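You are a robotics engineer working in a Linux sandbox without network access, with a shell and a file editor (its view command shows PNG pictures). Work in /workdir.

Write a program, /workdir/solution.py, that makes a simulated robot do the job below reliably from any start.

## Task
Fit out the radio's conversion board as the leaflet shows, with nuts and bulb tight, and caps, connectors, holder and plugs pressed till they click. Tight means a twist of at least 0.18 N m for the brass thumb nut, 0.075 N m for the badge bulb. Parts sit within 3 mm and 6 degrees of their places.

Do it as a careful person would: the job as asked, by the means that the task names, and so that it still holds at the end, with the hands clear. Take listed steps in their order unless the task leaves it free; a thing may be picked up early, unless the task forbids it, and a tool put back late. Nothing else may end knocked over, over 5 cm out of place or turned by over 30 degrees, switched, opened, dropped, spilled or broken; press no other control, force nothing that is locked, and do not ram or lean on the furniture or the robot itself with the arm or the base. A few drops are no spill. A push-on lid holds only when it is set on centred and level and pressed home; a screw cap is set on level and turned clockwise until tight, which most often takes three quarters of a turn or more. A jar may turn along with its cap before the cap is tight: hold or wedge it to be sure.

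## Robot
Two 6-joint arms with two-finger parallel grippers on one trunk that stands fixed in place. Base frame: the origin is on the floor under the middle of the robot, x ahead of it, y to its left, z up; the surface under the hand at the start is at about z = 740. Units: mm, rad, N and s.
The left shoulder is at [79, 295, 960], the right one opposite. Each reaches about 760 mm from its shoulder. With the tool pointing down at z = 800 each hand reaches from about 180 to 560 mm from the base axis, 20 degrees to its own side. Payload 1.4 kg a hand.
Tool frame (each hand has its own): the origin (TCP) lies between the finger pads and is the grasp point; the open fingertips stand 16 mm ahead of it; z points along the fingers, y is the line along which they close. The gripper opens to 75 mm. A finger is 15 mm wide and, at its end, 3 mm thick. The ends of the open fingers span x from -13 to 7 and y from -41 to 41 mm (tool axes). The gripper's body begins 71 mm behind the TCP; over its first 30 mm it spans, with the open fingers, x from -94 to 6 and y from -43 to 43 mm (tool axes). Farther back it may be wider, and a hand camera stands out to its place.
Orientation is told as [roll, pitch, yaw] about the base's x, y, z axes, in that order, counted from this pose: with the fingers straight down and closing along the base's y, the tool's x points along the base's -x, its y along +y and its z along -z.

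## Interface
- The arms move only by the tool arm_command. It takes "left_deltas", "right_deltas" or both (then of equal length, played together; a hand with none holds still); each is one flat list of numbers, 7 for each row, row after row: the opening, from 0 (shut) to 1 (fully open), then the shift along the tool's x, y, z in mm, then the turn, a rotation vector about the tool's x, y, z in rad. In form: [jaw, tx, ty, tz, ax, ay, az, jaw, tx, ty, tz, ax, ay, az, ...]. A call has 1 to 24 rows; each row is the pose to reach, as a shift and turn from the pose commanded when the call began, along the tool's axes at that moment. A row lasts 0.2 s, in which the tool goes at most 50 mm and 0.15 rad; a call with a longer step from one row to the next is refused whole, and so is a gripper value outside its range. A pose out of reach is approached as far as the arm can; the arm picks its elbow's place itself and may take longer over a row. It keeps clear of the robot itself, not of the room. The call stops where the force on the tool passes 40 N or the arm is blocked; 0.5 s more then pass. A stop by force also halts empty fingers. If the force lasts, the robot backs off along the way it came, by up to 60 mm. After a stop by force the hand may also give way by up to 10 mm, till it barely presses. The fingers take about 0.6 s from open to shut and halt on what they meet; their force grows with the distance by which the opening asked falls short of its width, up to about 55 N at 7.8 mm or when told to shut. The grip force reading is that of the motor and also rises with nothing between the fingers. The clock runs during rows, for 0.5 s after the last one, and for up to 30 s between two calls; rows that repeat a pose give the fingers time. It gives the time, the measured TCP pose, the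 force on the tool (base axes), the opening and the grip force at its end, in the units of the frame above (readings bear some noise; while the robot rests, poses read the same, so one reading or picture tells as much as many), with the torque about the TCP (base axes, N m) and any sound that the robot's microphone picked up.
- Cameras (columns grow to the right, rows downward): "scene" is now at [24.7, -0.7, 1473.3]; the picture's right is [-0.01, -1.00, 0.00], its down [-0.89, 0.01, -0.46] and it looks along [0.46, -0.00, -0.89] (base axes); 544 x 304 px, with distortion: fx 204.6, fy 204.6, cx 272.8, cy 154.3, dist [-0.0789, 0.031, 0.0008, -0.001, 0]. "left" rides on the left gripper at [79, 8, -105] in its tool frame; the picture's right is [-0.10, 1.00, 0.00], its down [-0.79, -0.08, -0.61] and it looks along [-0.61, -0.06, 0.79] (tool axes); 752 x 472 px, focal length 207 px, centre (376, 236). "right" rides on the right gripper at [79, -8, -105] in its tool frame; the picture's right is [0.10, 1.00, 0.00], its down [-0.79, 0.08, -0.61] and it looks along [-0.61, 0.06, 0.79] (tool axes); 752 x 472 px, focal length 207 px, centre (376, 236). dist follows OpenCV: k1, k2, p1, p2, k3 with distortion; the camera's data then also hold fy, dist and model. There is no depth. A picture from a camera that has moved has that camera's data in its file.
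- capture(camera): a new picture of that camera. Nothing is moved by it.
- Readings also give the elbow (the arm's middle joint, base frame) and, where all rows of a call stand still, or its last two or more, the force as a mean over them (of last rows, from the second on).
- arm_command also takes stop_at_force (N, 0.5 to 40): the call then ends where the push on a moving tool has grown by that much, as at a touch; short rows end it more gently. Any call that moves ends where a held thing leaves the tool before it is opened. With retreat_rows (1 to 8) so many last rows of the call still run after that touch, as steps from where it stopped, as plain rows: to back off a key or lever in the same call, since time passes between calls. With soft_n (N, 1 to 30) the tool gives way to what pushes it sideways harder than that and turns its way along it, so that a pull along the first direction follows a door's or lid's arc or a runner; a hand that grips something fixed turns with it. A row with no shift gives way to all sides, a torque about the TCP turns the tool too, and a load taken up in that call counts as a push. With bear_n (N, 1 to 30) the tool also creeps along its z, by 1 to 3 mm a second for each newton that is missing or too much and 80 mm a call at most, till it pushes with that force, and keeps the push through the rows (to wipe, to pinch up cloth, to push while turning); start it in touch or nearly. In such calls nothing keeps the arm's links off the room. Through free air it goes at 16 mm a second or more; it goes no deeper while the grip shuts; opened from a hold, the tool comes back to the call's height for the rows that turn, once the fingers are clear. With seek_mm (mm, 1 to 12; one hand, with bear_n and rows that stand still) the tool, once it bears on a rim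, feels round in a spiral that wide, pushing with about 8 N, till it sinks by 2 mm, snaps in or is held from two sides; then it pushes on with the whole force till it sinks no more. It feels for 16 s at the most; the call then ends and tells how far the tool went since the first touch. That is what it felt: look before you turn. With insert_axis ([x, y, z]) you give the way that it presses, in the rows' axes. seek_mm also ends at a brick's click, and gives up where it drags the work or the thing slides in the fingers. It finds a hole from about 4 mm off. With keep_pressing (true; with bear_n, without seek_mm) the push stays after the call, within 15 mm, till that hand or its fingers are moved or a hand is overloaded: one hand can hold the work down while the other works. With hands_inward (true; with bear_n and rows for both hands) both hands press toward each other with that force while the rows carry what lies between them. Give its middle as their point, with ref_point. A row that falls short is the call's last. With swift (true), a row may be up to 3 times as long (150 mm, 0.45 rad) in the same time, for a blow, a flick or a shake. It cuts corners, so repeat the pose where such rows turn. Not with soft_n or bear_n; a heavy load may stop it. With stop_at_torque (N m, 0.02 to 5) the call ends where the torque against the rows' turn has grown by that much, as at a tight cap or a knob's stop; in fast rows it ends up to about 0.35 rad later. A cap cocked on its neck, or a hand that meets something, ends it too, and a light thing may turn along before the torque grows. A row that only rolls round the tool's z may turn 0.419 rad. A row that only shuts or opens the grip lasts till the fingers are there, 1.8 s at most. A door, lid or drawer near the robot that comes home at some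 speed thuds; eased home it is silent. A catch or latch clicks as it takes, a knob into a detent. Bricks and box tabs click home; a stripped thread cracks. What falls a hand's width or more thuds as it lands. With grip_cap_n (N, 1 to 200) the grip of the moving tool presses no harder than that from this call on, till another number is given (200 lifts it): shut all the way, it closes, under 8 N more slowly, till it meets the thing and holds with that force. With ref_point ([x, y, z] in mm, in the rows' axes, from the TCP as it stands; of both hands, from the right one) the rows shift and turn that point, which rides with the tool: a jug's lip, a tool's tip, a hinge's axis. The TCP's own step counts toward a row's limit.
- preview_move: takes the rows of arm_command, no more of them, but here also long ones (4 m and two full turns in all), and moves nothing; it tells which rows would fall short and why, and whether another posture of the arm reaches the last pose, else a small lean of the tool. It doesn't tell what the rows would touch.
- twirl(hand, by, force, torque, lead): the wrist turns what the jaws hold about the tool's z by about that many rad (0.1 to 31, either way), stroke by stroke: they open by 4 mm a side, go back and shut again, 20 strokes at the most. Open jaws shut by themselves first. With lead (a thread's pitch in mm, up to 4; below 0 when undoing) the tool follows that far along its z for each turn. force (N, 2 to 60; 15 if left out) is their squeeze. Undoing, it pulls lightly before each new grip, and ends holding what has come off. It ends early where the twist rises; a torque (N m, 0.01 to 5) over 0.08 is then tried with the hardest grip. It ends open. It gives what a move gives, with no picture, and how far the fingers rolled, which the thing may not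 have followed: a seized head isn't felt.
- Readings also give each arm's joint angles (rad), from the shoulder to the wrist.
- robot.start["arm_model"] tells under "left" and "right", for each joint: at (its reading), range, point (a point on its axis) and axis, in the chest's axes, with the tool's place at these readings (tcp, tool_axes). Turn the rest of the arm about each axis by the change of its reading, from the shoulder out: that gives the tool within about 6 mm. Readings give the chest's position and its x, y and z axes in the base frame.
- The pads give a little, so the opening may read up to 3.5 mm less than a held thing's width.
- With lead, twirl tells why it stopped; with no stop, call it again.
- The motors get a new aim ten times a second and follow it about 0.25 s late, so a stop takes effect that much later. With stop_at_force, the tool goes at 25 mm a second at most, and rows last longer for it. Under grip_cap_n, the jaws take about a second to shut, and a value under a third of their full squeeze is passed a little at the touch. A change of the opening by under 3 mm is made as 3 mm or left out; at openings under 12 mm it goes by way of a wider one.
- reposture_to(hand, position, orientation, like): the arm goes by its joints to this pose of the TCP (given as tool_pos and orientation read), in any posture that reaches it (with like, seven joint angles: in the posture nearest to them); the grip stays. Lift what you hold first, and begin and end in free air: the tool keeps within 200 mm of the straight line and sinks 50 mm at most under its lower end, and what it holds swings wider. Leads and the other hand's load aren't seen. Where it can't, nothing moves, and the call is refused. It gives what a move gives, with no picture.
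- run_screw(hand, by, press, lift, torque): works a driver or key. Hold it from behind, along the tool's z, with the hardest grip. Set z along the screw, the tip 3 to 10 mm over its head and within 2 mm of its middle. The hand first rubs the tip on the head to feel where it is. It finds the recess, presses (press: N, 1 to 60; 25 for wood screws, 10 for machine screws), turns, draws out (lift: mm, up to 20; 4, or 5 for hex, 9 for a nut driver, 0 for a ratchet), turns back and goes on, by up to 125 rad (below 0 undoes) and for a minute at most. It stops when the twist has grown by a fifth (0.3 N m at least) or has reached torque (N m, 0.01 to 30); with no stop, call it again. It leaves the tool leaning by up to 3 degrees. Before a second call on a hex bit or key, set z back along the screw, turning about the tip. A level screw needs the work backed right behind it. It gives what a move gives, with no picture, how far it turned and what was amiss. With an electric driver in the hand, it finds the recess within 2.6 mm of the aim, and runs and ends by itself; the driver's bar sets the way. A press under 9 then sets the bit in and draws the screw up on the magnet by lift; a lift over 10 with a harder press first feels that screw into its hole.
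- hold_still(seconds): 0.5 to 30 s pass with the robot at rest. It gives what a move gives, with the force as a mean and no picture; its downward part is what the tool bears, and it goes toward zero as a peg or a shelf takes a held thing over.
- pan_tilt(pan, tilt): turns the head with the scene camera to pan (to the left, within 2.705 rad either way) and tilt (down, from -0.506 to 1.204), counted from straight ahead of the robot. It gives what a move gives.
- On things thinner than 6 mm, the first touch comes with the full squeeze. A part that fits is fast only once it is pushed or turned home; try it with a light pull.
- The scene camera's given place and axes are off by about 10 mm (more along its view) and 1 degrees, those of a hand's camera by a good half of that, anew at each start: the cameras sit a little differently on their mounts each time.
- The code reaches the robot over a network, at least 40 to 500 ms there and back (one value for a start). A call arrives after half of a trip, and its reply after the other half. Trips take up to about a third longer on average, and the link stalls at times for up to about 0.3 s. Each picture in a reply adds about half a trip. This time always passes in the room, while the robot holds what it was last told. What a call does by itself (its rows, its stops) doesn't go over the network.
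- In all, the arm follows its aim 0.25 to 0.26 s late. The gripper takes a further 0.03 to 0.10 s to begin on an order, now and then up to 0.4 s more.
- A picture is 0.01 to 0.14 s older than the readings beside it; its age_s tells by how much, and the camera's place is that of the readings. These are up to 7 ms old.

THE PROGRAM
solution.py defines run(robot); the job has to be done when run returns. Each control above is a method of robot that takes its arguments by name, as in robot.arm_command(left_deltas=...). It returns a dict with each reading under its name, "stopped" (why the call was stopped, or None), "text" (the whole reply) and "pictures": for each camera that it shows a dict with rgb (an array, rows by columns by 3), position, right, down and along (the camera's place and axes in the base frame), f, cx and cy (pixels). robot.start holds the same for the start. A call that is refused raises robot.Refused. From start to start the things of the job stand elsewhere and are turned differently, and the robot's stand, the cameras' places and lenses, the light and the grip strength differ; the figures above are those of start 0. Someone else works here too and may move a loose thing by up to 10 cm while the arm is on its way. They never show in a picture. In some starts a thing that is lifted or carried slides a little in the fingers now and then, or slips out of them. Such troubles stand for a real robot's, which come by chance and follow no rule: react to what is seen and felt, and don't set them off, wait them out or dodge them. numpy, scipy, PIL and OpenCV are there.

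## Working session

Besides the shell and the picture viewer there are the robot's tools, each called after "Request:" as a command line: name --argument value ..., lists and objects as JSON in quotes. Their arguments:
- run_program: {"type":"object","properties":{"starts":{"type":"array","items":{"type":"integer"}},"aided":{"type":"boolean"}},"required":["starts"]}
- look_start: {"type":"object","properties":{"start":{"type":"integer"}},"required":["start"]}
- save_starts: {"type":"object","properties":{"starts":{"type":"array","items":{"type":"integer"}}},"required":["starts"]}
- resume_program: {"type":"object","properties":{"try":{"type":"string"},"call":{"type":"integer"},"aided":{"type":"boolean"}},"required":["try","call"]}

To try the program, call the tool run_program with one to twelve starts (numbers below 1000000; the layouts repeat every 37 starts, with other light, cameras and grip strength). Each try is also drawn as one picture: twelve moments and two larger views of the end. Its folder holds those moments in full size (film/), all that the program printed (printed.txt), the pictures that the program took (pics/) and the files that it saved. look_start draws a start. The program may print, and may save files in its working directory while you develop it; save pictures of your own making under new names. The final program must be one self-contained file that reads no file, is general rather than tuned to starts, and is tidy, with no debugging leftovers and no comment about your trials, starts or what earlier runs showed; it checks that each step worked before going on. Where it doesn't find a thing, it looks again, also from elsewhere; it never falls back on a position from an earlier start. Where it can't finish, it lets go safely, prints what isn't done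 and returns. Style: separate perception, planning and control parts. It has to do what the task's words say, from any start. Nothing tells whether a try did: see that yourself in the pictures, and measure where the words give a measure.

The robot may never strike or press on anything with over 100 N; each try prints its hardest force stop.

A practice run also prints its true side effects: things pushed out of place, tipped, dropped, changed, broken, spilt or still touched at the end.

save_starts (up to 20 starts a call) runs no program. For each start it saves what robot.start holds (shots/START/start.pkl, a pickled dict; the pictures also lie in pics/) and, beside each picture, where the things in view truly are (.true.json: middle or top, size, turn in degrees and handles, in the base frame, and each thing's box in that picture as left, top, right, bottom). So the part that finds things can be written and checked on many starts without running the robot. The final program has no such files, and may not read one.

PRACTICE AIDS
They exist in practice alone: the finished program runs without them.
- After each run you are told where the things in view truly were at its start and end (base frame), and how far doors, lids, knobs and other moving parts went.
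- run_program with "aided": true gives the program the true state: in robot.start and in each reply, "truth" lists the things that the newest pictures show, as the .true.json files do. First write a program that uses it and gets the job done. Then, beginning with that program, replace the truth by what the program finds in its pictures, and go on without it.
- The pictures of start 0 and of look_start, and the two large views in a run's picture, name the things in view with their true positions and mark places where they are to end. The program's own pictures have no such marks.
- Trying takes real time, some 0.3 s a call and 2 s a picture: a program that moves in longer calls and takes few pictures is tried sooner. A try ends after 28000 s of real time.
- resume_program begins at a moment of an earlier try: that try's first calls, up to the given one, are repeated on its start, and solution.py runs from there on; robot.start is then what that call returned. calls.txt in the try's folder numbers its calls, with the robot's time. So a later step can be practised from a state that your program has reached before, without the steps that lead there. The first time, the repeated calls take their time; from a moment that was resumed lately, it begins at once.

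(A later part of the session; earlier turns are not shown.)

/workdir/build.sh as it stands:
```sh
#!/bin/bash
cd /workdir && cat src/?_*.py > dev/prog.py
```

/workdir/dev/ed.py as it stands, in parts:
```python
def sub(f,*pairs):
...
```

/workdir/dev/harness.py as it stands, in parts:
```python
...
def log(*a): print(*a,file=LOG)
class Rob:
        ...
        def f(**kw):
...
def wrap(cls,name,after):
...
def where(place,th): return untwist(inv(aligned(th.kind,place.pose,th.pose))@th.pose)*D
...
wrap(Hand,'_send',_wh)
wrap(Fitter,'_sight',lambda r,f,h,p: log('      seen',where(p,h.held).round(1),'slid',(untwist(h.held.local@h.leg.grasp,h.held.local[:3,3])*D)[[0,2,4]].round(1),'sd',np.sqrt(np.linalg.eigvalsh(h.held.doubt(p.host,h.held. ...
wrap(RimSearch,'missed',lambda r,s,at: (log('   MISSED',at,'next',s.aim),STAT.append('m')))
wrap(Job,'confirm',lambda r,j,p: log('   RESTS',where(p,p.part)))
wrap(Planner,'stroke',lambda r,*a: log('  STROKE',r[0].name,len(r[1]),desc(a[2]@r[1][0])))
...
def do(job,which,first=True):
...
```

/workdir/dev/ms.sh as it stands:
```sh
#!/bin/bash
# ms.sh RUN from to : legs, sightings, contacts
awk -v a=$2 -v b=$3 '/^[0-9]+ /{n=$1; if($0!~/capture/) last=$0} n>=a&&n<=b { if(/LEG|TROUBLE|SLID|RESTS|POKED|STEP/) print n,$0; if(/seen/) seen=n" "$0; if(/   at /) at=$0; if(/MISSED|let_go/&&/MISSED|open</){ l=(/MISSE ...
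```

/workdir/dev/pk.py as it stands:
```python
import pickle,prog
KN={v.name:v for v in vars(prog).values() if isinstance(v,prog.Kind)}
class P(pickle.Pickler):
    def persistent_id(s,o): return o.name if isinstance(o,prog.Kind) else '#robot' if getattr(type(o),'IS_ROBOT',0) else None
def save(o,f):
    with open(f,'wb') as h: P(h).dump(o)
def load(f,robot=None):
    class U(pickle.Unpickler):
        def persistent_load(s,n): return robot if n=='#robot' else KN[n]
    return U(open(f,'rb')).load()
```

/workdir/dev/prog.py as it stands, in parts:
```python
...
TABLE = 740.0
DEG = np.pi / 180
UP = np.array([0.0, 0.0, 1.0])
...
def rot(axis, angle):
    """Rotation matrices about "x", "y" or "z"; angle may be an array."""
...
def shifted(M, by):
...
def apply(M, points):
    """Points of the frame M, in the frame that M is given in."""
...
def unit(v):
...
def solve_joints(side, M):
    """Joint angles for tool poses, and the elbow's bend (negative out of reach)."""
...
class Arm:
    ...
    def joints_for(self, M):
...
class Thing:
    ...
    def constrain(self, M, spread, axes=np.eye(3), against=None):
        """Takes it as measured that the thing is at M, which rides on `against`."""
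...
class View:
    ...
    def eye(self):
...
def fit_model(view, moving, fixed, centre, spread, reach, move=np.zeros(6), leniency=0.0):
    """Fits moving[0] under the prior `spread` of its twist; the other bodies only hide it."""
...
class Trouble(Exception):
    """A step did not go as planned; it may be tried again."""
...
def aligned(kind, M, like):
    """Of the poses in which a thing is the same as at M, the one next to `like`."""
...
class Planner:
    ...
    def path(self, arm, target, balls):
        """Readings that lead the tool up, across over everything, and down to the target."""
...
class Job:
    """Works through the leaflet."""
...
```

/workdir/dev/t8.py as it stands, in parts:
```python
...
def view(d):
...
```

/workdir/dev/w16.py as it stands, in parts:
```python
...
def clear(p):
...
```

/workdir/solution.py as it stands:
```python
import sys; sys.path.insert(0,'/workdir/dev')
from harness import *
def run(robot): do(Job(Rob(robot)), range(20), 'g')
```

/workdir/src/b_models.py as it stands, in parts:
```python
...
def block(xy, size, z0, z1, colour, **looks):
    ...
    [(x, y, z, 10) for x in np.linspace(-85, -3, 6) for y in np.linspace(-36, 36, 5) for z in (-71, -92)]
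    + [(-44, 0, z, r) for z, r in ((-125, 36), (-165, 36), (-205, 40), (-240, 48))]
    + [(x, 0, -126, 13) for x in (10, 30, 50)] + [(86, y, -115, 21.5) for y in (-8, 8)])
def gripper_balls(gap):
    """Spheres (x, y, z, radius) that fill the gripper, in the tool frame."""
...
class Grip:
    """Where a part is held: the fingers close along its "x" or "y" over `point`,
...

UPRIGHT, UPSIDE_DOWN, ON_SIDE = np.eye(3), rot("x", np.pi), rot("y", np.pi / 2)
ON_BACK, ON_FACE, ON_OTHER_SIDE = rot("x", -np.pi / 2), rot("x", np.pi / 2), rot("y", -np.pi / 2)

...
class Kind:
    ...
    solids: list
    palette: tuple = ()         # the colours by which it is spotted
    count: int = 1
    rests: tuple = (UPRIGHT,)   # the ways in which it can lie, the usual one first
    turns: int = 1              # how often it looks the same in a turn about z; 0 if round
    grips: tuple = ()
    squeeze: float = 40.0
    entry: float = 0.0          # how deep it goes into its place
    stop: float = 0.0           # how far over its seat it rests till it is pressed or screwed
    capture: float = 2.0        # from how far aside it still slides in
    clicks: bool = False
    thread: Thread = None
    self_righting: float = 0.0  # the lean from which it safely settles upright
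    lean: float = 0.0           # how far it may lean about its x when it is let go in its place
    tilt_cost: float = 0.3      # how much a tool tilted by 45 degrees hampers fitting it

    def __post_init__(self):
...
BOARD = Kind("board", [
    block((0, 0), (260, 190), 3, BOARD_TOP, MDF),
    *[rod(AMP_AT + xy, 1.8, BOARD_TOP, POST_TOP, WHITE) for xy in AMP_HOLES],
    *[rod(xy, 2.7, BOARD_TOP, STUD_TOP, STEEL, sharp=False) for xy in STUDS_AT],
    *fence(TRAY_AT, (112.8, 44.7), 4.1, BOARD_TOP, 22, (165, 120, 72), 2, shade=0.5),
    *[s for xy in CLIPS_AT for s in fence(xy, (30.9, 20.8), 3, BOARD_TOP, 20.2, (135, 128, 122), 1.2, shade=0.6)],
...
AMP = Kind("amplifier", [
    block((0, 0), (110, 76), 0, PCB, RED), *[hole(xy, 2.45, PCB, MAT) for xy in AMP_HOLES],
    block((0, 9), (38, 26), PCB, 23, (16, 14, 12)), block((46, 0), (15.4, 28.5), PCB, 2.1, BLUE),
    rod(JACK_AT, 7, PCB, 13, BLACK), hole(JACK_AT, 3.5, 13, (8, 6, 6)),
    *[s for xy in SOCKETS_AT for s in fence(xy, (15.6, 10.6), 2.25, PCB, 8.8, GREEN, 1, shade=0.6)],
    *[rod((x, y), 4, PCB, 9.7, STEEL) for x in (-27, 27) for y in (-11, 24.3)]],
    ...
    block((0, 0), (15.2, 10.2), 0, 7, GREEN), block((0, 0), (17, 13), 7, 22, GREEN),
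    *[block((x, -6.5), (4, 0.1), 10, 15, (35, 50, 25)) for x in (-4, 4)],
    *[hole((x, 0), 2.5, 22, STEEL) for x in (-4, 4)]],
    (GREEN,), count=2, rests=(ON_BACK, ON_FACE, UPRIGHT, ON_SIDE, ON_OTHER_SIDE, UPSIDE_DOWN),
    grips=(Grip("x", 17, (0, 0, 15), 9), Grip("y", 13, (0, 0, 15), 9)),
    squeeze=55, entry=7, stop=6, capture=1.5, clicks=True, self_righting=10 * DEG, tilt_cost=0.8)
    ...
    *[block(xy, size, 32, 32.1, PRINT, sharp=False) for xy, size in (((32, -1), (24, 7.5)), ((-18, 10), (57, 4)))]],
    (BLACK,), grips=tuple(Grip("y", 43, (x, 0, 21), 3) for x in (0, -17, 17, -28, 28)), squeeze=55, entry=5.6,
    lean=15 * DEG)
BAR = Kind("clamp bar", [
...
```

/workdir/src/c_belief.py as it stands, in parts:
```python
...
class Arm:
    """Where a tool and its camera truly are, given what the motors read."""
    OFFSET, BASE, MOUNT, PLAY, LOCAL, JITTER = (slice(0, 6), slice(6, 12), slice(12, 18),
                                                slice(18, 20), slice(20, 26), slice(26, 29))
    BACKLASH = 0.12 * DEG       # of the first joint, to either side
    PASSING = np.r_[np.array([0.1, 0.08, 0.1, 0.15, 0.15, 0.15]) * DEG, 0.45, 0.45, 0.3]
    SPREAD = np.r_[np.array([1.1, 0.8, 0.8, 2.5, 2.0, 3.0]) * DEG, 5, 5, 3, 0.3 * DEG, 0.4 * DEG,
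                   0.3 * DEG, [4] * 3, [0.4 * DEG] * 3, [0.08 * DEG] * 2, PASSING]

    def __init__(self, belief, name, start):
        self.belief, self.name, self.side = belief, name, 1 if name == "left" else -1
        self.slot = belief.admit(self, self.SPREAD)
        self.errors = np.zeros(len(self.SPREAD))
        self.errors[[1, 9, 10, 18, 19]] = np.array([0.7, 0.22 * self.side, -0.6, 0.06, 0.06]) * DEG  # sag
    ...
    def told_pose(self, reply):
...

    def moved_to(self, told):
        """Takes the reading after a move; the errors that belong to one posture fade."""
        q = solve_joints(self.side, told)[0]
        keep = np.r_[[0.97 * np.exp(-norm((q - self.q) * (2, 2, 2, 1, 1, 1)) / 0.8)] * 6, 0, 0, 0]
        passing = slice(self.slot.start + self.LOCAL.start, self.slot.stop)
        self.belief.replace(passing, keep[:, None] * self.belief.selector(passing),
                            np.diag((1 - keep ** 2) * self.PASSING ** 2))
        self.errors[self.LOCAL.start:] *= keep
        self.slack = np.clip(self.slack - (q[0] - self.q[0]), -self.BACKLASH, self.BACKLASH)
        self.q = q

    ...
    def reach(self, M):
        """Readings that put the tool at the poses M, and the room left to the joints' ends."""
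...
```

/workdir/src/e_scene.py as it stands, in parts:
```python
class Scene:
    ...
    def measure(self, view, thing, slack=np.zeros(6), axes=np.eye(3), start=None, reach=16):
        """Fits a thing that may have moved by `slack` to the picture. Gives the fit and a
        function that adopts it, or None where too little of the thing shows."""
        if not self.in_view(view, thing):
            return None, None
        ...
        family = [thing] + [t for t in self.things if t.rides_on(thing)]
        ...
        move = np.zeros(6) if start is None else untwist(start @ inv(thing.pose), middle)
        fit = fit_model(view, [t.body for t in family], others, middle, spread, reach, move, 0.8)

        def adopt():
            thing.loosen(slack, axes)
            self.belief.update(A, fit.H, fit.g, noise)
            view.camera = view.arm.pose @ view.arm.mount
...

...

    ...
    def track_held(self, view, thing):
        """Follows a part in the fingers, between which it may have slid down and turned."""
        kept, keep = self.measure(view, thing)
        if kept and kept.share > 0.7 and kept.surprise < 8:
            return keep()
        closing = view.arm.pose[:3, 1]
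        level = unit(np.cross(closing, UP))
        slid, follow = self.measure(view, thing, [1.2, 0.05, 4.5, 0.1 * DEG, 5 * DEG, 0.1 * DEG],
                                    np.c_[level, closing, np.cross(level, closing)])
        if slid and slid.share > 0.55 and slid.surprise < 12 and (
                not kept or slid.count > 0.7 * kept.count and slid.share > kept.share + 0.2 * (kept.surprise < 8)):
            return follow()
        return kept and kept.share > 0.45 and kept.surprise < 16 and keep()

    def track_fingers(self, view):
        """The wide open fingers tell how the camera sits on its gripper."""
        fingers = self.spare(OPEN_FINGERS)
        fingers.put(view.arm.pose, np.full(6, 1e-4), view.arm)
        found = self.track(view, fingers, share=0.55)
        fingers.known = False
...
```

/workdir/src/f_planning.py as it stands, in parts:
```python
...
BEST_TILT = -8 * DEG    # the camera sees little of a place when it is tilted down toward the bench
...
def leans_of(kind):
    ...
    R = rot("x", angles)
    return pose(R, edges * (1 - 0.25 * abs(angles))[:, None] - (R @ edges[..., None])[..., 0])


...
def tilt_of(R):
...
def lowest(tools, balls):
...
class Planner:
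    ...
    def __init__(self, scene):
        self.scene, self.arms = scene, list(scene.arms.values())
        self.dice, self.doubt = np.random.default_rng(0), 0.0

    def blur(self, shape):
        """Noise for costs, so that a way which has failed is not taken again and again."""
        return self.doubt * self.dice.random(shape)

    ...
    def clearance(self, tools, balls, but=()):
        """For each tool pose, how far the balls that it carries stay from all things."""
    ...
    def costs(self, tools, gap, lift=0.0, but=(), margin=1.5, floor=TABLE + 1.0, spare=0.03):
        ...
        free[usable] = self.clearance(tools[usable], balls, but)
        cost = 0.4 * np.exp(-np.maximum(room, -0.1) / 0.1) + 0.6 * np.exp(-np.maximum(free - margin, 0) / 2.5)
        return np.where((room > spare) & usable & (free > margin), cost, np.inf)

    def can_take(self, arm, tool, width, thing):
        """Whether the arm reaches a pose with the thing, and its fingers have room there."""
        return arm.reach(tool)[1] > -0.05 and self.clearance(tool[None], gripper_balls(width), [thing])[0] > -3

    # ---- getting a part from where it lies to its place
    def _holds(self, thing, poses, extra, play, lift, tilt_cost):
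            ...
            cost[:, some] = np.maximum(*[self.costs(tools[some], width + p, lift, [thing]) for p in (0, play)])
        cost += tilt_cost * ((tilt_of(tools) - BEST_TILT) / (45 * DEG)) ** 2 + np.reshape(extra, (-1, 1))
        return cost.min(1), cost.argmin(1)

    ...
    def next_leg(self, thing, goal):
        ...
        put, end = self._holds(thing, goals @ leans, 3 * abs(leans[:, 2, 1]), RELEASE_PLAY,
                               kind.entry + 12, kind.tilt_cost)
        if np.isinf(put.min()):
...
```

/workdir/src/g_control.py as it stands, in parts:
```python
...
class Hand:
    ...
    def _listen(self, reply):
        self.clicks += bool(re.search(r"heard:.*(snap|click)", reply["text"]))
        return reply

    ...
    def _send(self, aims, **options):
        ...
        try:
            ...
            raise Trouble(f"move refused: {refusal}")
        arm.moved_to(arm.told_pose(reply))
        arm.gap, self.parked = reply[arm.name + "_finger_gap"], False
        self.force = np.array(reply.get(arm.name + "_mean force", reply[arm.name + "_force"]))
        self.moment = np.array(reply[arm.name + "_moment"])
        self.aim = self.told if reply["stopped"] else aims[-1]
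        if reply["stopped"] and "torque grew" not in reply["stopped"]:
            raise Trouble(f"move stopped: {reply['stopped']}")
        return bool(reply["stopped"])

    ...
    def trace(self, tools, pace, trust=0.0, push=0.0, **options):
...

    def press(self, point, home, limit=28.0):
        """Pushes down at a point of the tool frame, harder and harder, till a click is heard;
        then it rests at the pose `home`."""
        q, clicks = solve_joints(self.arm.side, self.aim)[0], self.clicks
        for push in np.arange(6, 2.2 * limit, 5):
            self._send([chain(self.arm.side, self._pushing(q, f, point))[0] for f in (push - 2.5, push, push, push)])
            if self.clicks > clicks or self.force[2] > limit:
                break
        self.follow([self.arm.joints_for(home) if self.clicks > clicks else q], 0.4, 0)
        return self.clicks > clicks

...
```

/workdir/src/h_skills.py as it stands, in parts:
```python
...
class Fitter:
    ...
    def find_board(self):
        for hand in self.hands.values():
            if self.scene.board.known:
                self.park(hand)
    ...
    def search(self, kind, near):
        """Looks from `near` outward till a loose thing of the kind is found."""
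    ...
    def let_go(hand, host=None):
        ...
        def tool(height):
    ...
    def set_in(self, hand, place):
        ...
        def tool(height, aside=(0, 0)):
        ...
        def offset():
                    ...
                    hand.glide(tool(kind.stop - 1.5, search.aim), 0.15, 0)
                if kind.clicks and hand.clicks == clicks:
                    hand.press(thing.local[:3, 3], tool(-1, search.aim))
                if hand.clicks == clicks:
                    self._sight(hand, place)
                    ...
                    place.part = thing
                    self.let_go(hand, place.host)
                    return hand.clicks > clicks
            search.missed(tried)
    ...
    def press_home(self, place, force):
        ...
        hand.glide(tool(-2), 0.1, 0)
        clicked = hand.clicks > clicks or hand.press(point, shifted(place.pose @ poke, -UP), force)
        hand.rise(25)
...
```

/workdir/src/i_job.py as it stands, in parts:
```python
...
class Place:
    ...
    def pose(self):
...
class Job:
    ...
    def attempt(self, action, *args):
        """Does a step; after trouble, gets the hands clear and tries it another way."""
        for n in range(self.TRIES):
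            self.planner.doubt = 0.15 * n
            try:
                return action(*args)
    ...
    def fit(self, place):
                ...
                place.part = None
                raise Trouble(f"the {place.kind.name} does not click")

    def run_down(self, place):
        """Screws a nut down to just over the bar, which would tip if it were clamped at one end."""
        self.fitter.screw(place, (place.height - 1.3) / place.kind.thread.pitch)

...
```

```bash
cd /workdir && for i in 0 1 2 3 4 5; do awk -v r=$i '/^[0-9]+ /{n=$1; if($0!~/capture/){p=c;c=$0}} /LEG/{leg=$0} /do not get down/{ print r":"n,leg; print "   ",c}' runs/030_start$i/log.txt; done | sed -E 's/ +/ /g; s/\[ /[/g' | cut -c1-170; echo; echo "picks by tilt: M at close"; for i in 0 1 2 3 4 5; do awk -v r=$i '/^[0-9]+ /{n=$1} /LEG/{leg=$0; sub(/->.*/,"",leg); t=leg; sub(/.*tilt /,"",t); k=$2} /close<pick/{ if(t+0<=-30||t+0>=45){c=$0; sub(/.*close<pick<[a-z]*/,"",c); print t, k, c}}' runs/030_start$i/log.txt; done | sort -n | sed -E 's/ +/ /g; s/\[ /[/g' | cut -c1-100 | awk 'NR<=22 || NR%3==0'
```

```text
1:339 LEG cap [733. -227. 746.] right yaw 10 tilt 50 -> yaw -35 tilt 50 [488. -323. 746.] width 24.25 askew
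 339 486s r settle<pick<fetch 3 [720.7 -230.9 746.7] F [-8.4 -0.3 8. ] M [-0.1 -0.04 -0.03] gap 38.4 0.1
3:1286 LEG cap [400. -319. 745.] right yaw 77 tilt -35 -> yaw 32 tilt 55 final lean -0.00 width 12 
 1286 1646s r settle<pick<fetch 4 [401.3 -299.9 763.7] F [1.2 0.5 7.4] M [0.86 0.15 -0.23] gap 25.5 0.0
3:1317 LEG cap [456. -259. 746.] right yaw -86 tilt -40 -> yaw 2 tilt 50 final lean -0.00 width 12 
 1317 1689s r settle<pick<fetch 4 [442.9 -253.7 754.6] F [-2.8 0.5 8.4] M [-0.83 -0.05 -0.03] gap 25.9 0.4
3:1329 LEG cap [399. -318. 746.] right yaw 79 tilt -30 -> yaw 60 tilt 50 [349. 59. 741.] width 12 
 1329 1708s r settle<pick<fetch 4 [400. -301.8 761.4] F [-1.9 1.2 7.7] M [0.09 -0.04 0. ] gap 25.9 0.1
3:1341 LEG cap [454. -258. 746.] right yaw -85 tilt -40 -> yaw 2 tilt 50 final lean -0.00 width 12 
 1341 1727s r settle<pick<fetch 4 [444.7 -254.5 754.3] F [4.3 -2.6 7.8] M [-1.06 0.13 0.23] gap 25.7 0.0
3:1440 LEG terminal block [433. -328. 747.] right yaw -104 tilt -40 -> yaw 90 tilt 50 [520. -270. 740.] width 17 
 1440 1873s r settle<pick<fetch 3 [420.2 -327.6 754.2] F [-1.7 2. 9.2] M [-0.73 0.23 0.06] gap 31.1 0.0
5:300 LEG cap [460. -214. 746.] right yaw -82 tilt -40 -> yaw 46 tilt 50 final lean -0.00 width 12 
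 300 456s r settle<pick<fetch 4 [455.5 -227. 761.2] F [-2.3 0.2 7.5] M [-0.79 -0.03 0.02] gap 25.8 0.2 stops so far: 1
5:441 LEG terminal block [512. -169. 746.] right yaw -88 tilt -40 -> yaw 60 tilt 50 [320. 140. 740.] width 17 
 441 649s r settle<pick<fetch 4 [507.8 -187.3 758.8] F [-0.1 0. 9. ] M [-1.05 0.08 0. ] gap 30.5 0.0 stops so far: 1

picks by tilt: M at close
-40 bulb 2 [424.6 -304.1 758.7] F [0.18 0.24 6.57] M [0.84 0.1 -0.12] gap 20.4 16.9 stops so far: 2
-40 cap 2 [399.5 -353.7 758.4] F [0.3 0.95 4.33] M [0.5 0.05 -0.05] gap 10.5 56.5
-40 cap 2 [421.1 -323.1 754.2] F [0.19 -1.39 8.81] M [-1.11 0.29 0.06] gap 10.1 51.3
-40 cap 2 [456.8 -227.2 761.5] F [-3.56 -0.95 4.61] M [-0.07 0.02 0.03] gap 10.4 56.9 stops so far: 
-40 cap 2 [458.7 -224.8 761.4] F [-3.28 0.94 4.82] M [-0.41 -0.04 -0.09] gap 10.6 57.2
-40 cap 2 [459.1 -224.4 760.2] F [-0.44 -0.4 7.26] M [-0.89 -0.12 -0.08] gap 10.7 56.7
-40 cap 2 [469. -329.4 762.7] F [-1.67 -1.47 4.48] M [-0.23 0.02 -0.03] gap 10.5 56.7 stops so far: 
-40 cap 2 [469.5 -329.3 762.7] F [-3.15 1.2 6.19] M [-0.65 0.17 -0.04] gap 10.5 57.1
-40 lamp 2 [431.6 -252.4 764.1] F [-2.56 0.47 4.81] M [-0.44 -0.07 -0.15] gap 24.8 56.6 stops so far
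-40 lamp 2 [406.6 323.1 761.6] F [-0.31 0.46 6.3 ] M [0.76 0.16 -0.03] gap 24.8 50.0
-40 terminal 2 [335.4 -295.6 759.5] F [-1.03 -0.77 7.28] M [0.77 0.15 0.04] gap 16.0 56.5 stops so f
-40 terminal 2 [350. -160.1 764. ] F [-0.1 1.96 4.59] M [0.17 0.11 -0.05] gap 16.1 58.7
-40 terminal 2 [440.1 -266.2 764.4] F [-3.16 1.19 5.98] M [-0.59 -0.18 -0.12] gap 16.0 56.9 stops so
-40 terminal 2 [472. -327. 756.3] F [1.48 2.03 3.63] M [0.55 0.22 -0.14] gap 16.0 57.4 stops so far:
-40 terminal 2 [508.2 -187.6 759.5] F [-1.33 -1.05 7.42] M [-0.85 -0.04 -0.06] gap 15.7 56.6 stops s
-40 terminal 2 [523.4 -269.4 756.4] F [-0.22 -1.5 3.65] M [-0.28 0.27 0.03] gap 15.8 49.3
-40 terminal 2 [314.8 472.5 764.2] F [-1.45 -2.96 2.89] M [0.06 0.03 0.01] gap 16.1 55.1 stops so fa
-40 terminal 2 [392.2 526.3 761.1] F [-1.81 -2.25 2.8 ] M [0.01 0.05 -0.02] gap 16.2 50.7
-35 cap 2 [444.4 -258.1 750.8] F [-1.21 0.53 2.35] M [-0.02 0.03 0.05] gap 10.7 50.9
-35 cap 2 [525. -239.8 758.9] F [-1.21 -0.4 2.2 ] M [-0.09 0.01 -0.04] gap 11.2 56.9
-35 terminal 2 [340.3 -243.4 755. ] F [-2.85 -0.9 3.71] M [0.02 -0.06 0.01] gap 16.1 59.4
-35 terminal 2 [324.1 424. 756.3] F [-1.44 -0.06 4.26] M [0.02 -0.04 0.02] gap 16.1 54.5 stops so fa
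-30 cap 2 [403.9 -217. 762.6] F [3.82 -0.78 2.36] M [-0.07 -0.02 -0.01] gap 10.9 56.8 stops so far: 
-30 cap 2 [475.9 -266.5 755.7] F [-0.06 0.21 2.08] M [0.07 0.04 -0.05] gap 10.6 56.7 stops so far: 1
-30 power 2 [653.3 305.4 767. ] F [2.39 -1.69 1.4 ] M [-0.18 0.08 0.01] gap 42.8 59.2
45 amplifier 2 [643.9 -181. 752.8] F [0.36 0.02 2.95] M [-0.04 0.29 0.02] gap 37.4 44.1
45 cap 2 [285.2 -294.6 753.1] F [0.39 1.38 0.52] M [-0.06 0. 0.01] gap 10.6 57.5 stops so far: 1
45 cap 2 [663.9 -273.6 761.7] F [-2.47 -0.06 1.73] M [0. 0.01 0.02] gap 10.8 58.5
45 terminal 2 [423.1 -330.1 751.3] F [1.4 -2.38 3.85] M [0.05 0.06 0.02] gap 16.0 51.0
50 bulb 2 [376. -209. 750.8] F [-0.75 1.77 2.13] M [0.04 0.03 -0.01] gap 20.7 19.1
50 cap 2 [720.7 -229.4 747.1] F [-6.01 -0.94 6.59] M [-0.02 0.09 0.02] gap 14.3 56.8
50 lamp 2 [374.7 -206. 751.2] F [-0.11 0.72 1.77] M [0.07 0.08 0.02] gap 24.8 50.5
50 spacer 2 [571.2 -152.8 775.6] F [-2.26 2.28 1.29] M [-0.01 -0.01 0.02] gap 10.8 35.1
```

```bash
cd /workdir/dev && cp -r ../src ../src_030 && python3 - <<'E'
from ed import sub
# --- models
sub('src/b_models.py',
("""    + [(-44, 0, z, r) for z, r in""","""    + [(-88, y, -68, 15) for y in np.linspace(-32, 32, 5)]
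    + [(-44, 0, z, r) for z, r in"""),
("""    *[block((x, -6.5), (4, 0.1), 10, 15, (35, 50, 25)) for x in (-4, 4)],""",
 """    *[block((x, y), (4, 0.1), 10, 15, (35, 50, 25)) for x in (-4, 4) for y in (-6.5, 6.5)],"""),
("rests=(ON_BACK, ON_FACE, UPRIGHT, ON_SIDE, ON_OTHER_SIDE, UPSIDE_DOWN),\n    grips=(Grip(\"x\", 17","rests=(ON_BACK, UPRIGHT, ON_SIDE, UPSIDE_DOWN), turns=2,\n    grips=(Grip(\"x\", 17"),
("""UPRIGHT, UPSIDE_DOWN, ON_SIDE = np.eye(3), rot("x", np.pi), rot("y", np.pi / 2)
ON_BACK, ON_FACE, ON_OTHER_SIDE = rot("x", -np.pi / 2), rot("x", np.pi / 2), rot("y", -np.pi / 2)""",
 """UPRIGHT, UPSIDE_DOWN, ON_SIDE, ON_BACK = np.eye(3), rot("x", np.pi), rot("y", np.pi / 2), rot("x", -np.pi / 2)"""),
("""    stop: float = 0.0  ""","""    approach: float = 12.0      # from how far over that it has to come straight down
    stop: float = 0.0  """),
("entry=5.6,\n    lean=15 * DEG)","entry=5.6,\n    approach=58, lean=15 * DEG)"),
)
# --- belief
sub('src/c_belief.py',
("np.array([0.1, 0.08, 0.1, 0.15, 0.15, 0.15]) * DEG, 0.45, 0.45, 0.3]","np.array([0.17, 0.09, 0.08, 0.12, 0.12, 0.12]) * DEG, 0.35, 0.35, 0.3]"),
("""    def moved_to(self, told):
        \"\"\"Takes the reading after a move; the errors that belong to one posture fade.\"\"\"
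        q = solve_joints(self.side, told)[0]
        keep = np.r_[[0.97 * np.exp(-norm((q - self.q) * (2, 2, 2, 1, 1, 1)) / 0.8)] * 6, 0, 0, 0]""",
"""    def moved_to(self, told, force):
        \"\"\"Takes the readings after a move; the errors that belong to one posture fade.\"\"\"
        q = solve_joints(self.side, told)[0]
        keep = np.r_[[0.985 * np.exp(-norm((q - self.q) * (2, 2, 2, 1, 1, 1)) / 1.4)] * 6, 0, 0, 0]
        flex = np.r_[np.zeros(8), self.FLEX * max(force[2] - 4, 0)]"""),
("""np.diag((1 - keep ** 2) * self.PASSING ** 2))
        self.errors[self.LOCAL.start:] *= keep""","""np.diag((1 - keep ** 2) * self.PASSING ** 2 + (0.6 * flex) ** 2))
        self.errors[self.LOCAL.start:] = keep * self.errors[self.LOCAL.start:] + flex"""),
("""    PASSING = np""","""    FLEX = 0.2                  # mm / N by which a loaded tool gives way, unseen by the motors
    PASSING = np"""),
)
# --- scene
sub('src/e_scene.py',
("""        fit = fit_model(view, [t.body for t in family], others, middle, spread, reach, move, 0.8)
""","""        fit = fit_model(view, [t.body for t in family], others, middle, spread, reach, move, 0.8)
        if fit and fit.share < 0.72 and reach < 10 and thing.kind in (BOARD, AMP) and not thing.held:
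            wide = fit_model(view, [t.body for t in family], others, middle, 9 * spread, 10, move, 0.8)
            fit = wide if wide and wide.share > fit.share + 0.03 else fit
"""),
("""        kept, keep = self.measure(view, thing)
        if kept and kept.share > 0.7 and kept.surprise < 8:
            return keep()
        closing = view.arm.pose[:3, 1]
        level = unit(np.cross(closing, UP))
        slid, follow = self.measure(view, thing, [1.2, 0.05, 4.5, 0.1 * DEG, 5 * DEG, 0.1 * DEG],
                                    np.c_[level, closing, np.cross(level, closing)])
        if slid and slid.share > 0.55 and slid.surprise < 12 and (
                not kept or slid.count > 0.7 * kept.count and slid.share > kept.share + 0.2 * (kept.surprise < 8)):
            return follow()
        return kept and kept.share > 0.45 and kept.surprise < 16 and keep()
""","""        closing = view.arm.pose[:3, 1]
        level = unit(np.cross(closing, UP))
        axes, best, adopt, points = np.c_[level, closing, np.cross(level, closing)], 0.45, None, 0
        noise = 1 / thing.kind.radius   # of a share, as small parts have few edge points
        for aside, down, turn, handicap in ((0, 0, 0, 0), (0.6, 5, 0.7, 0.04 + noise), (1.5, 6, 6, 0.08 + 2.4 * noise)):
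            fit, then = self.measure(view, thing, [aside, 0, down, 0, turn * DEG, 0], axes)
            if fit and fit.count > 0.7 * points:
                merit, points = fit.share - handicap - 0.012 * max(fit.surprise - 6, 0), max(points, fit.count)
                if merit > best:
                    best, adopt = merit, then
            if best > 0.68:
                break
        return adopt() if adopt else points and False
"""),
("""        \"\"\"Follows a part in the fingers, between which it may have slid down and turned.\"\"\"""",
 """        \"\"\"Follows a part in the fingers, which may be as it was, have slid down or have turned too.\"\"\""""),
("return adopt() if adopt else points and False","return adopt and adopt()"),
)
# --- planning
sub('src/f_planning.py',
("""        self.dice, self.doubt = np.random.default_rng(0), 0.0
""","""        self.dice, self.setbacks = np.random.default_rng(0), []     # tool poses at which a step failed
"""),
("return self.doubt * self.dice.random(shape)","return 0.15 * len(self.setbacks) * self.dice.random(shape)"),
("""        cost = 0.4 * np.exp(-np.maximum(room, -0.1) / 0.1) + 0.6 * np.exp(-np.maximum(free - margin, 0) / 2.5)
""","""        cost = 0.6 * np.exp(-np.maximum(free - margin, 0) / 2.5)
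        cost = cost + 0.4 * np.exp(-np.maximum(room, -0.1) / 0.1) + 1.5 * np.exp(-np.maximum(room, 0) / 0.035)
        for M in self.setbacks:
            cost += np.exp(-(((tools - M)[:, :3] / (0.7, 0.7, 0.7, 60)) ** 2).sum((1, 2)))
"""),
("""        return arm.reach(tool)[1] > -0.05 and self.clearance(tool[None], gripper_balls(width), [thing])[0] > -3
""","""        balls = gripper_balls(width)
        return (arm.reach(tool)[1] > -0.05 and lowest(tool, balls) > TABLE - 4
                and self.clearance(tool[None], balls, [thing])[0] > -3)
"""),
("""        cost += tilt_cost * ((tilt_of(tools) - BEST_TILT) / (45 * DEG)) ** 2 + np.reshape(extra, (-1, 1))
""","""        steep = np.maximum(abs(tilt_of(tools)) - 35 * DEG, 0) / (15 * DEG)
        cost += tilt_cost * (((tilt_of(tools) - BEST_TILT) / (45 * DEG)) ** 2 + 2 * steep ** 2) + np.reshape(extra, (-1, 1))
"""),
("kind.entry + 12, kind.tilt_cost)","kind.entry + kind.approach, kind.tilt_cost)"),
("edges * (1 - 0.25 * abs(angles))","edges * (1 - 0.45 * abs(angles))"),
)
sub('src/g_control.py',
("""        arm.moved_to(arm.told_pose(reply))
        arm.gap, self.parked = reply[arm.name + "_finger_gap"], False
        self.force = np.array(reply.get(arm.name + "_mean force", reply[arm.name + "_force"]))
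        self.moment = np.array(reply[arm.name + "_moment"])
""","""        self.force = np.array(reply.get(arm.name + "_mean force", reply[arm.name + "_force"]))
        self.moment = np.array(reply[arm.name + "_moment"])
        arm.moved_to(arm.told_pose(reply), self.force)
        arm.gap, self.parked = reply[arm.name + "_finger_gap"], False
"""),
("""            if self.clicks > clicks or self.force[2] > limit:""","""            if self.clicks > clicks or self.force[2] > limit or self.arm.pose[2, 3] < home[2, 3] - 4:"""),
)
sub('src/h_skills.py',
("""        for hand in self.hands.values():
            if hand.held and hand.arm.gap > 4:""","""        self.planner.setbacks.append(max(self.hands.values(), key=lambda hand: not hand.parked).arm.pose)
        for hand in self.hands.values():
            if hand.held and hand.arm.gap > 4:"""),
)
sub('src/i_job.py',
("""        for n in range(self.TRIES):
            self.planner.doubt = 0.15 * n
""","""        self.planner.setbacks.clear()
        for n in range(self.TRIES):
"""),
)
E
sed -n 1,60p y1.py; ls ex*.pkl
```

```text
import sys,time
from prog import *
import pk
def desc(T): return f'{np.arctan2(-T[0,1],T[1,1])/DEG:.0f}/{tilt_of(T)/DEG:.0f}'
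def why(pl,th,p):
    k=th.kind; G=grasps_of(k); o=[]
    for nm,P,play,lift in(('pick',spins(k,squared(th)),PICK_PLAY,30),('put',spins(k,p.pose),RELEASE_PLAY,k.entry+12)):
        c=pl._holds(th,P,0,play,lift,0)[0].min()
        if np.isfinite(c): o.append(nm+' ok'); continue
        T=(P[:,None]@G.tool); W=np.broadcast_to(G.width,T.shape[:2]); m=(abs(T[...,2,1])<.2)&(abs(tilt_of(T))<80*DEG); T=T[m]; W=W[m]
        room=np.max([np.minimum(a.reach(T)[1],a.reach(shifted(T,lift*UP))[1]) for a in pl.arms],0)
        fl=np.array([lowest(t,gripper_balls(w+play)) for t,w in zip(T,W)])-TABLE
        cl=np.array([min(pl.clearance(t[None],gripper_balls(w+q),[th])[0] for q in(0,play)) if r>0 and f>0 else -99 for t,w,r,f in zip(T,W,room,fl)])
        j=cl.argmax(); who=''
        if cl[j]>-99: who=min((t for t in pl.scene.things if t is not th),key=lambda t:pl.clearance(T[j][None],gripper_balls(W[j]+play),[x for x in pl.scene.things if x is not t])[0]).kind.name
        o.append(f'{nm}: room {room[fl>1].max():.2f} clear {cl[j]:.1f} {who} {desc(T[j])} r{room[j]:.2f}')
    return o
def sim(n,verbose=False,dx=0):
    job=pk.load(f'/workdir/dev/ex{n}.pkl'); sc,pl=job.scene,job.planner; out=[]
    for i,p in enumerate(job.places):
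        k=p.kind; L=sc.loose(k)
        if not L: out.append(f'{i}:{k.name[:5]}?'); th=sc.spare(k)
        else:
            th=job.choose(p); legs=[]
            try:
                for _ in range(5):
                    l=pl.next_leg(th,p.pose); legs.append(l)
                    if verbose: print(i,k.name,th.middle.round(),l.arm.name,'askew %.0f'%(l.width+14) if l.askew else '',desc(l.start@l.grasp),desc(l.end@l.grasp),l.end[:3,3].round())
                    if l.lean is not None: break
                    sc.mat|=sc.footprint(th,10); th.put(settled(k,l.end),sc.AT_REST)
                ln=np.arcsin(l.lean[2,1])/DEG if l.lean is not None else 99
                if len(legs)>2 or legs[0].askew or abs(ln)>1: out.append(f'{i}:{k.name[:3]}x{len(legs)}'+f'H{legs[0].width+14:.0f}({desc(legs[0].start@legs[0].grasp)})'*legs[0].askew+f'L{ln:.0f}({desc(l.end@l.grasp)})'*int(abs(ln)>1))
            except Trouble as t: out.append(f'\n   **{i}:{k.name[:5]}{th.middle[:2].round()} {t} {why(pl,th,p)}**')
        if th.known: sc.mat|=sc.footprint(th,10)
        th.put(p.pose,np.full(6,.01),p.host); p.part=th
        try:
            if k.thread: a,s,w=pl.stroke(th,p.pose); out+=[f'{i}:stroke{len(s)}']*(len(s)<16)
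            if k.clicks: pl.poke(th,p.pose)
        except Trouble as t: out.append(f'**{i}:{t}**')
    print(n,sc.board.pose[:2,3].round(),*out,flush=True)
if __name__=='__main__':
    for n in sys.argv[1:]:
        if n!='v': sim(int(n),'v' in sys.argv)
ex0.pkl
ex1.pkl
ex2.pkl
ex3.pkl
ex4.pkl
ex5.pkl
ex6.pkl
ex7.pkl
ex8.pkl
ex9.pkl
```

```bash
cd /workdir && awk '/^[0-9]+ /{n=$1} n>=159&&n<=432' runs/030_start5/log.txt | grep -E "heard|RESTS|STEP|TROUBLE|LEG" | sed -E 's/ +/ /g; s/\[ /[/g' | cut -c1-200; cat runs/030*/log.txt | grep -o "heard.*" | sed 's/stops so.*//' | sort | uniq -c | sort -rn
```

```text
 RESTS [-0.74 0.7 0.14 -0.25 -0.24 0.11]
STEP fit 5 cap
 LEG cap [462. -210. 746.] right yaw -84 tilt -40 -> yaw 61 tilt 50 final lean -0.00 width 12 
 TROUBLE the cap cannot be set in as it is held
 LEG cap [401. -243. 746.] right yaw 28 tilt 10 -> yaw 105 tilt 10 [317. -207. 746.] width 12 
 LEG cap [315. -201. 746.] left yaw -75 tilt 45 -> yaw 76 tilt -45 final lean -0.00 width 12 
 TROUBLE the cap is not where it was
 LEG cap [463. -212. 746.] right yaw -83 tilt -40 -> yaw 61 tilt 50 final lean -0.00 width 12 
 TROUBLE move stopped: stopped in row 4 (right hand): the arm was blocked (hand on something outside); the commanded pose is now the measured one
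 LEG cap [406. -208. 746.] right yaw -19 tilt -30 -> yaw 1 tilt 60 final lean -0.00 width 12 
286 436s r press<set_in<fit 4 [448.7 88.9 778.7] F [-0.1 -1.62 12.97] M [0.05 -0.14 0.01] gap 10.9 57.4 heard: snap stops so far: 1
 RESTS [0.19 -0.32 0.88 0.09 0.31 0. ]
STEP fit 6 cap
 LEG cap [460. -214. 746.] right yaw -82 tilt -40 -> yaw 46 tilt 50 final lean -0.00 width 12 
 TROUBLE the fingers do not get down round the cap
 LEG cap [647. -314. 746.] right yaw 0 tilt 30 -> yaw 15 tilt 30 [487. -272. 746.] width 24.25 askew
 LEG cap [485. -265. 746.] right yaw 106 tilt -30 -> yaw 60 tilt 50 [319. 139. 741.] width 12 
 LEG cap [320. 137. 748.] left yaw -135 tilt -15 -> yaw -149 tilt -15 final lean -0.00 width 12 
366 547s l press<set_in<fit 4 [456. -0.5 783.8] F [-0.04 -2.05 16.22] M [-0.03 -0.03 -0.03] gap 10.8 57.4 heard: snap stops so far: 1
 RESTS [-0.72 0.61 -0.73 0.05 0.15 0. ]
STEP fit 7 cap
 LEG cap [459. -214. 746.] right yaw -83 tilt -40 -> yaw 31 tilt 50 final lean -0.00 width 12 
397 591s r press<set_in<fit 4 [382.5 78.2 781.5] F [0.17 0.17 13.42] M [0.14 -0.08 0. ] gap 10.4 57.2 heard: snap stops so far: 1
 RESTS [0.19 -0.28 0.99 -0.2 0.05 0. ]
STEP fit 8 cap
 LEG cap [297. -294. 746.] right yaw -56 tilt 45 -> yaw -74 tilt -45 final lean -0.00 width 12 
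428 632s r press<set_in<fit 4 [399.7 -22.8 776.3] F [-2.08 2.05 28.27] M [-1.04 -0.25 0.07] gap 10.6 56.6 heard: snap stops so far: 1
429 634s r press<set_in<fit 8 [402.5 -18.3 789.1] F [-2.9 -1.2 5.5] M [-0.44 -0.07 -0.06] gap 10.6 56.8 heard: pop stops so far: 1
 RESTS [-0.1 -1.16 0.77 0.26 -0.06 0. ]
STEP fit 9 terminal block
 LEG terminal block [512. -169. 746.] right yaw -88 tilt -40 -> yaw 60 tilt 50 [320. 140. 740.] width 17 
     33 heard: snap
     23 heard: snap 
      1 heard: thud 
      1 heard: pop 
      1 heard: pop
```

```bash
cd /workdir && grep -B3 -E "heard: (pop|thud)" runs/030*/log.txt | grep -v -E "^\S+ +(at|fit) " | sed -E 's/ +/ /g; s/\[ /[/g; s/runs.030_start//; s/.log.txt//' | cut -c1-220; ./dev/ms.sh 030_start5 547 660 | cut -c1-190
```

```text
0-413 capture {'camera': 'left'} pick<fetch<fit
0-414 657s l travel<lay<fetch 14 [324. 350.5 904.9] F [-3.4 -1. -0.7] M [0.03 -0.02 0. ] gap 16.1 56.0 stops so far: 1
0:415 661s l travel<lay<fetch 14 [318.7 458.5 798.1] F [0.4 -0.5 -0.4] M [0.04 -0.01 0.01] gap 0.0 40.7 heard: thud stops so far: 1 stopped in row 14 (left hand): the held thing left the tool; the commanded pose is now t
--
3-1683 2190s r press<set_in<fit 4 [579.8 12.7 796.3] F [1.31 1.04 16.25] M [0.03 -0.07 0.03] gap 16.1 50.9 heard: snap
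3:1684 2192s r press<set_in<fit 6 [584.6 15. 802.8] F [-6.6 -4.2 0.8] M [0.02 0. 0. ] gap 16.0 51.0 heard: pop
--
5-428 632s r press<set_in<fit 4 [399.7 -22.8 776.3] F [-2.08 2.05 28.27] M [-1.04 -0.25 0.07] gap 10.6 56.6 heard: snap stops so far: 1
5:429 634s r press<set_in<fit 8 [402.5 -18.3 789.1] F [-2.9 -1.2 5.5] M [-0.44 -0.07 -0.06] gap 10.6 56.8 heard: pop stops so far: 1
547 RESTS [-0.06 0.32 0.33 0.36 0.02 0.15]
547 STEP fit 11 power supply
547 LEG power supply [641. 284. 756.] left yaw 55 tilt 42 -> yaw -35 tilt 42 [465. 354. 740.] width 61.0 askew
IN | F [-6.1 -0.5 6.7] M [0.11 0.09 0.05] gap 42.8 54.7 
565 LEG power supply [468. 368. 756.] left yaw -32 tilt 20 -> yaw -89 tilt 20 final lean 0.00 width 43 
MISS 579 seen [-1.7 0.8 8.2 0.1 0.3 -0.1] slid [-0.6 -1.5 -2.6] | at [-0.2 -0.7 4.8 -0. 0.1 0. ] F [-0.8 -0.3 9.8] M [0.47 0.25 0.01] gap 42.7 57.2 
MISS 586 seen [-2. 0.1 9. -0. 0.3 -0. ] slid [-0.6 -1.6 -2.6] | at [-0.4 0.6 5.1 0.2 -0.1 -0.1] F [0.5 -1.6 9.6] M [0.47 0.19 -0.03] gap 42.7 57.4 
MISS 591 seen [-0.9 0.4 8.5 0.1 0. -0.3] slid [-0.6 -1.6 -2.6] | at [2.2 -0.6 4.8 0. -0.1 0.1] F [-1.7 1.8 7.7] M [-0.02 0.02 -0.02] gap 42.7 57.0 
MISS 596 seen [-1.3 -0.6 7.2 -0.3 -0.1 0. ] slid [-0.6 -1.7 -2.6] | at [-1.1 -0.7 5.2 -0. -0.3 0.2] F [6.1 -2.4 10.6] M [0.49 0.26 -0.01] gap 42.7 57.5 
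MISS 600 seen [-0.2 1.3 7.7 -0.1 0. -0. ] slid [-0.5 -1.7 -2.5] | at [-0.2 1.6 4.9 0.2 0.3 -0. ] F [3.8 -1. 10.2] M [0.32 0.18 -0.06] gap 42.7 56.7 
MISS 607 seen [-3.5 1. 8.1 0. 0.5 -0.1] slid [-0.5 -1.7 -2.5] | at [-3.3 0.3 5. 0. 0. 0.1] F [5.5 -2.5 11.8] M [0.41 0.27 -0.06] gap 42.7 57.1 
MISS 615 seen [-2.1 -2. 6.5 -0.1 0.2 -0.2] slid [-0.5 -1.8 -2.5] | at [0.4 -2.1 5. -0.1 0. -0.2] F [1.4 -0.9 7.5] M [0.33 0.2 -0.05] gap 42.7 56.3 
MISS 620 seen [-0.2 1.4 10.1 0.1 0.2 -0.1] slid [-0.5 -1.8 -2.5] | at [2.9 -1. 4.6 -0.2 -0.2 -0.2] F [4.6 -1.5 9.9] M [-0.04 0.04 -0.13] gap 42.7 57.5 
625 TROUBLE the power supply does not go in
IN 620 seen [-0.2 1.4 10.1 0.1 0.2 -0.1] slid [-0.5 -1.8 -2.5] | at [-1.2 0.8 19. -0.6 -0.3 0.3] F [-7.2 1. 15.4] M [-0.43 -0.43 -0.11] gap 42.7 57.3 
```

```bash
cd /workdir/dev && python3 - <<'E'
from ed import sub
sub('src/e_scene.py',
("""                merit, points = fit.share - handicap - 0.012 * max(fit.surprise - 6, 0), max(points, fit.count)
""","""                merit = fit.share - handicap - 0.1 * np.log(max(fit.surprise / 6, 1))
                points = max(points, fit.count)
"""))
sub('src/g_control.py',
("""        self.clicks += bool(re.search(r"heard:.*(snap|click)", reply["text"]))
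""","""        for sounds in re.findall("heard:(.*)", reply["text"]):
            self.clicks += len(re.findall("snap|click", sounds)) - sounds.count("pop")
"""),
("""    def press(self, point, home, limit=28.0):
        \"\"\"Pushes down at a point of the tool frame, harder and harder, till a click is heard;
        then it rests at the pose `home`.\"\"\"
""","""    def press(self, point, way, limit=28.0):
        \"\"\"Pushes down at a point of the tool frame, harder and harder, till a click is heard
        or the tool has gone that way; then it eases off. True after a click.\"\"\"
"""),
("""        q, clicks = solve_joints(self.arm.side, self.aim)[0], self.clicks
""","""        q, clicks, floor = solve_joints(self.arm.side, self.aim)[0], self.clicks, self.arm.pose[2, 3] - way
"""),
("self.arm.pose[2, 3] < home[2, 3] - 4:","self.arm.pose[2, 3] < floor:"),
("""        self.follow([self.arm.joints_for(home) if self.clicks > clicks else q], 0.4, 0)
""","""        self.trace([self.arm.pose], 0.4)
"""))
sub('src/h_skills.py',
("""                if kind.clicks and hand.clicks == clicks:
                    hand.press(thing.local[:3, 3], tool(-1, search.aim))
""","""                if kind.clicks and hand.clicks == clicks:
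                    hand.press(thing.local[:3, 3], offset()[2] + 4)
"""),
("""                    self.let_go(hand, place.host)
""","""                    self.let_go(hand, place.host)
"""),
("hand.press(point, shifted(place.pose @ poke, -UP), force)","hand.press(point, place.kind.stop + 5, force)"),
)
sub('src/i_job.py',
("""                raise Trouble(f"the {place.kind.name} does not click")
""","""                raise Trouble(f"the {place.kind.name} does not click")
        if not place.kind.thread:
            place.part.constrain(aligned(place.kind, place.pose, place.part.pose),
                                 [0.7, 0.7, 0.1, 0.1 * DEG, 0.1 * DEG, DEG], against=place.host)
"""))
sub('dev/harness.py',
("wrap(RimSearch,","""KEY={'spacer':'spacer','amplifier':'amplifier','cap':'cap','terminal block':'terminal','power supply':'supply','clamp bar':'bar','thumb nut':'nut','plug':'plug','lever connector':'lever','lamp holder':'holder','bulb':'bulb'}
def tru(rob,sc,th):
    T=getattr(rob,'__dict__').get('truth')
    if not T: return ''
    T=T if isinstance(T,list) else T.get('things',[])
    for b in T:
        if b['name']=='conversion board': rob.tb=b
    b=rob.__dict__.get('tb'); c=[t for t in T if KEY[th.kind.name] in t['name']]
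    if not b or not c: return 'truth -'
    B=pose(rot('z',b['yaw']*DEG),(*b['centre'][:2],740)); mine=inv(sc.board.pose)@th.pose; W=B@mine; m=apply(W,th.kind.middle)
    t=min(c,key=lambda t:norm(t['centre']-m)); dy=(t['yaw']-np.arctan2(W[1,0],W[0,0])/DEG+90)%180-90
    return f"TRUE-err {((t['centre']-m)@B[:3,:3]).round(1)} tilt {t['tilt']} ({np.arccos(min(W[2,2],1))/DEG:.0f})"+(f' dyaw {dy:.0f}' if th.kind.turns else '')
wrap(RimSearch,"""),
("[:2,:2])).round(1)))","[:2,:2])).round(1),tru(f.robot,f.scene,h.held)))"),
("log('   RESTS',where(p,p.part))","log('   RESTS',where(p,p.part),tru(j.fitter.robot,j.scene,p.part))"),
)
E
cd .. && ./build.sh && cd dev && export OMP_NUM_THREADS=1 && (python3 y1.py 0 1 2 3 4 & python3 y1.py 5 6 7 8 9; wait) 2>&1 | cut -c1-250
```

```text
Traceback (most recent call last):
  File "/workdir/dev/y1.py", line 43, in <module>
    if n!='v': sim(int(n),'v' in sys.argv)
               ~~~^^^^^^^^^^^^^^^^^^^^^^^^
  File "/workdir/dev/y1.py", line 24, in sim
    th=job.choose(p); legs=[]
  File "/workdir/dev/prog.py", line 2252, in choose
    return min(scene.loose(kind),
  File "/workdir/dev/prog.py", line 2253, in <lambda>
    key=lambda t: norm(t.middle - place.pose[:3, 3]) / 1000 + 2 * self.planner.blur(()))
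                                                                  ~~~~~~~~~~~~~~~~~^^^^
  File "/workdir/dev/prog.py", line 1457, in blur
    return 0.15 * len(self.setbacks) * self.dice.random(shape)
                      ^^^^^^^^^^^^^
AttributeError: 'Planner' object has no attribute 'setbacks'
Traceback (most recent call last):
  File "/workdir/dev/y1.py", line 43, in <module>
    if n!='v': sim(int(n),'v' in sys.argv)
               ~~~^^^^^^^^^^^^^^^^^^^^^^^^
  File "/workdir/dev/y1.py", line 24, in sim
    th=job.choose(p); legs=[]
  File "/workdir/dev/prog.py", line 2252, in choose
    return min(scene.loose(kind),
  File "/workdir/dev/prog.py", line 2253, in <lambda>
    key=lambda t: norm(t.middle - place.pose[:3, 3]) / 1000 + 2 * self.planner.blur(()))
                                                                  ~~~~~~~~~~~~~~~~~^^^^
  File "/workdir/dev/prog.py", line 1457, in blur
    return 0.15 * len(self.setbacks) * self.dice.random(shape)
                      ^^^^^^^^^^^^^
AttributeError: 'Planner' object has no attribute 'setbacks'
```

```bash
cd /workdir/dev && sed -i "s/sc,pl=job.scene,job.planner; out=\[\]/sc,pl=job.scene,job.planner; out=[]; pl.setbacks=[]/; s/RELEASE_PLAY,k.entry+12/RELEASE_PLAY,k.entry+k.approach/" y1.py && export OMP_NUM_THREADS=1 && (python3 y1.py 0 1 2 3 4 & python3 y1.py 5 6 7 8 9; wait) 2>&1 | cut -c1-250
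```

```text
0 [477.  78.] 14:thumb?
5 [480. -14.] 8:capx3H38(5/40) 10:terx3 11:powx2H75(55/44) 18:lamx2H75(50/10)
1 [579.  36.] 8:capx3H38(10/50) 9:terx3 10:terx3H39(-125/-30) 11:powx2L15(91/-20) 12:clamp? 13:stroke10 14:thumb? 19:stroke13
6 [531. 132.] 6:capx3 8:capx3H38(-0/42) 10:terx4H51(25/48) 11:powx1L5(92/-5) 14:thumb?
2 [503. 104.] 9:terx3 11:powx2H75(60/44)
7 [521.  50.] 4:ampx2H58(5/54) 5:capx2H38(30/30) 9:terx3 11:powx2H75(-55/52)L5(-88/25)
3 [524.  46.] 6:capx3H38(-25/44) 9:terx3 11:powx3H75(-55/42) 17:lever?
8 [539.  37.] 7:capx3 10:terx3 11:powx2H75(30/54)L15(85/-5) 13:stroke13
4 [555. 131.] 9:terx3 11:powx2H75(50/44)L10(89/0) 13:thux2H75(30/46) 19:stroke13
9 [515.  31.] 4:ampli? 6:capx3 8:capx2H38(25/46) 10:terx3 11:powx2H75(115/-30)
```

```bash
cd /workdir && cat > dev/go.sh <<'E'
#!/bin/bash
# go.sh 'steps' [first]
cd /workdir && ./build.sh && printf "import sys; sys.path.insert(0,'/workdir/dev')\nfrom harness import *\ndef run(robot): do(Job(Rob(robot)), $1, ${2:-True})\n" > solution.py; cat solution.py | tail -1
E
cat > dev/su.sh <<'E'
#!/bin/bash
# su.sh RUN : summaries without the uneventful lines
for d in $(ls -d /workdir/runs/$1_* | sort -t t -k3 -n); do echo "== ${d##*_}: $(grep -v -E '^(find_board|explore|missing \[\]|(gather|fit [0-9]+ [a-z ]+) [0-9]+( (l|H|~|m|poke1)){0,3}$|(tighten|run_down) [0-9]+ [a-z ]+ [0-9]+ [0-9.]+$)' $d/sum.txt | sed -E 's/^fit //; s/move stopped: stopped in row [0-9]+ \([a-z]+ hand\)//g; s/the (power supply|terminal block|lever connector|cap|spacer|amplifier|plug|bulb|lamp holder|thumb nut|clamp bar) //g' | cut -c1-${2:-230} | tr '\n' ';')"; done
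E
chmod +x dev/*.sh; dev/go.sh '[11,12]'
```

```text
def run(robot): do(Job(Rob(robot)), [11,12], True)
```

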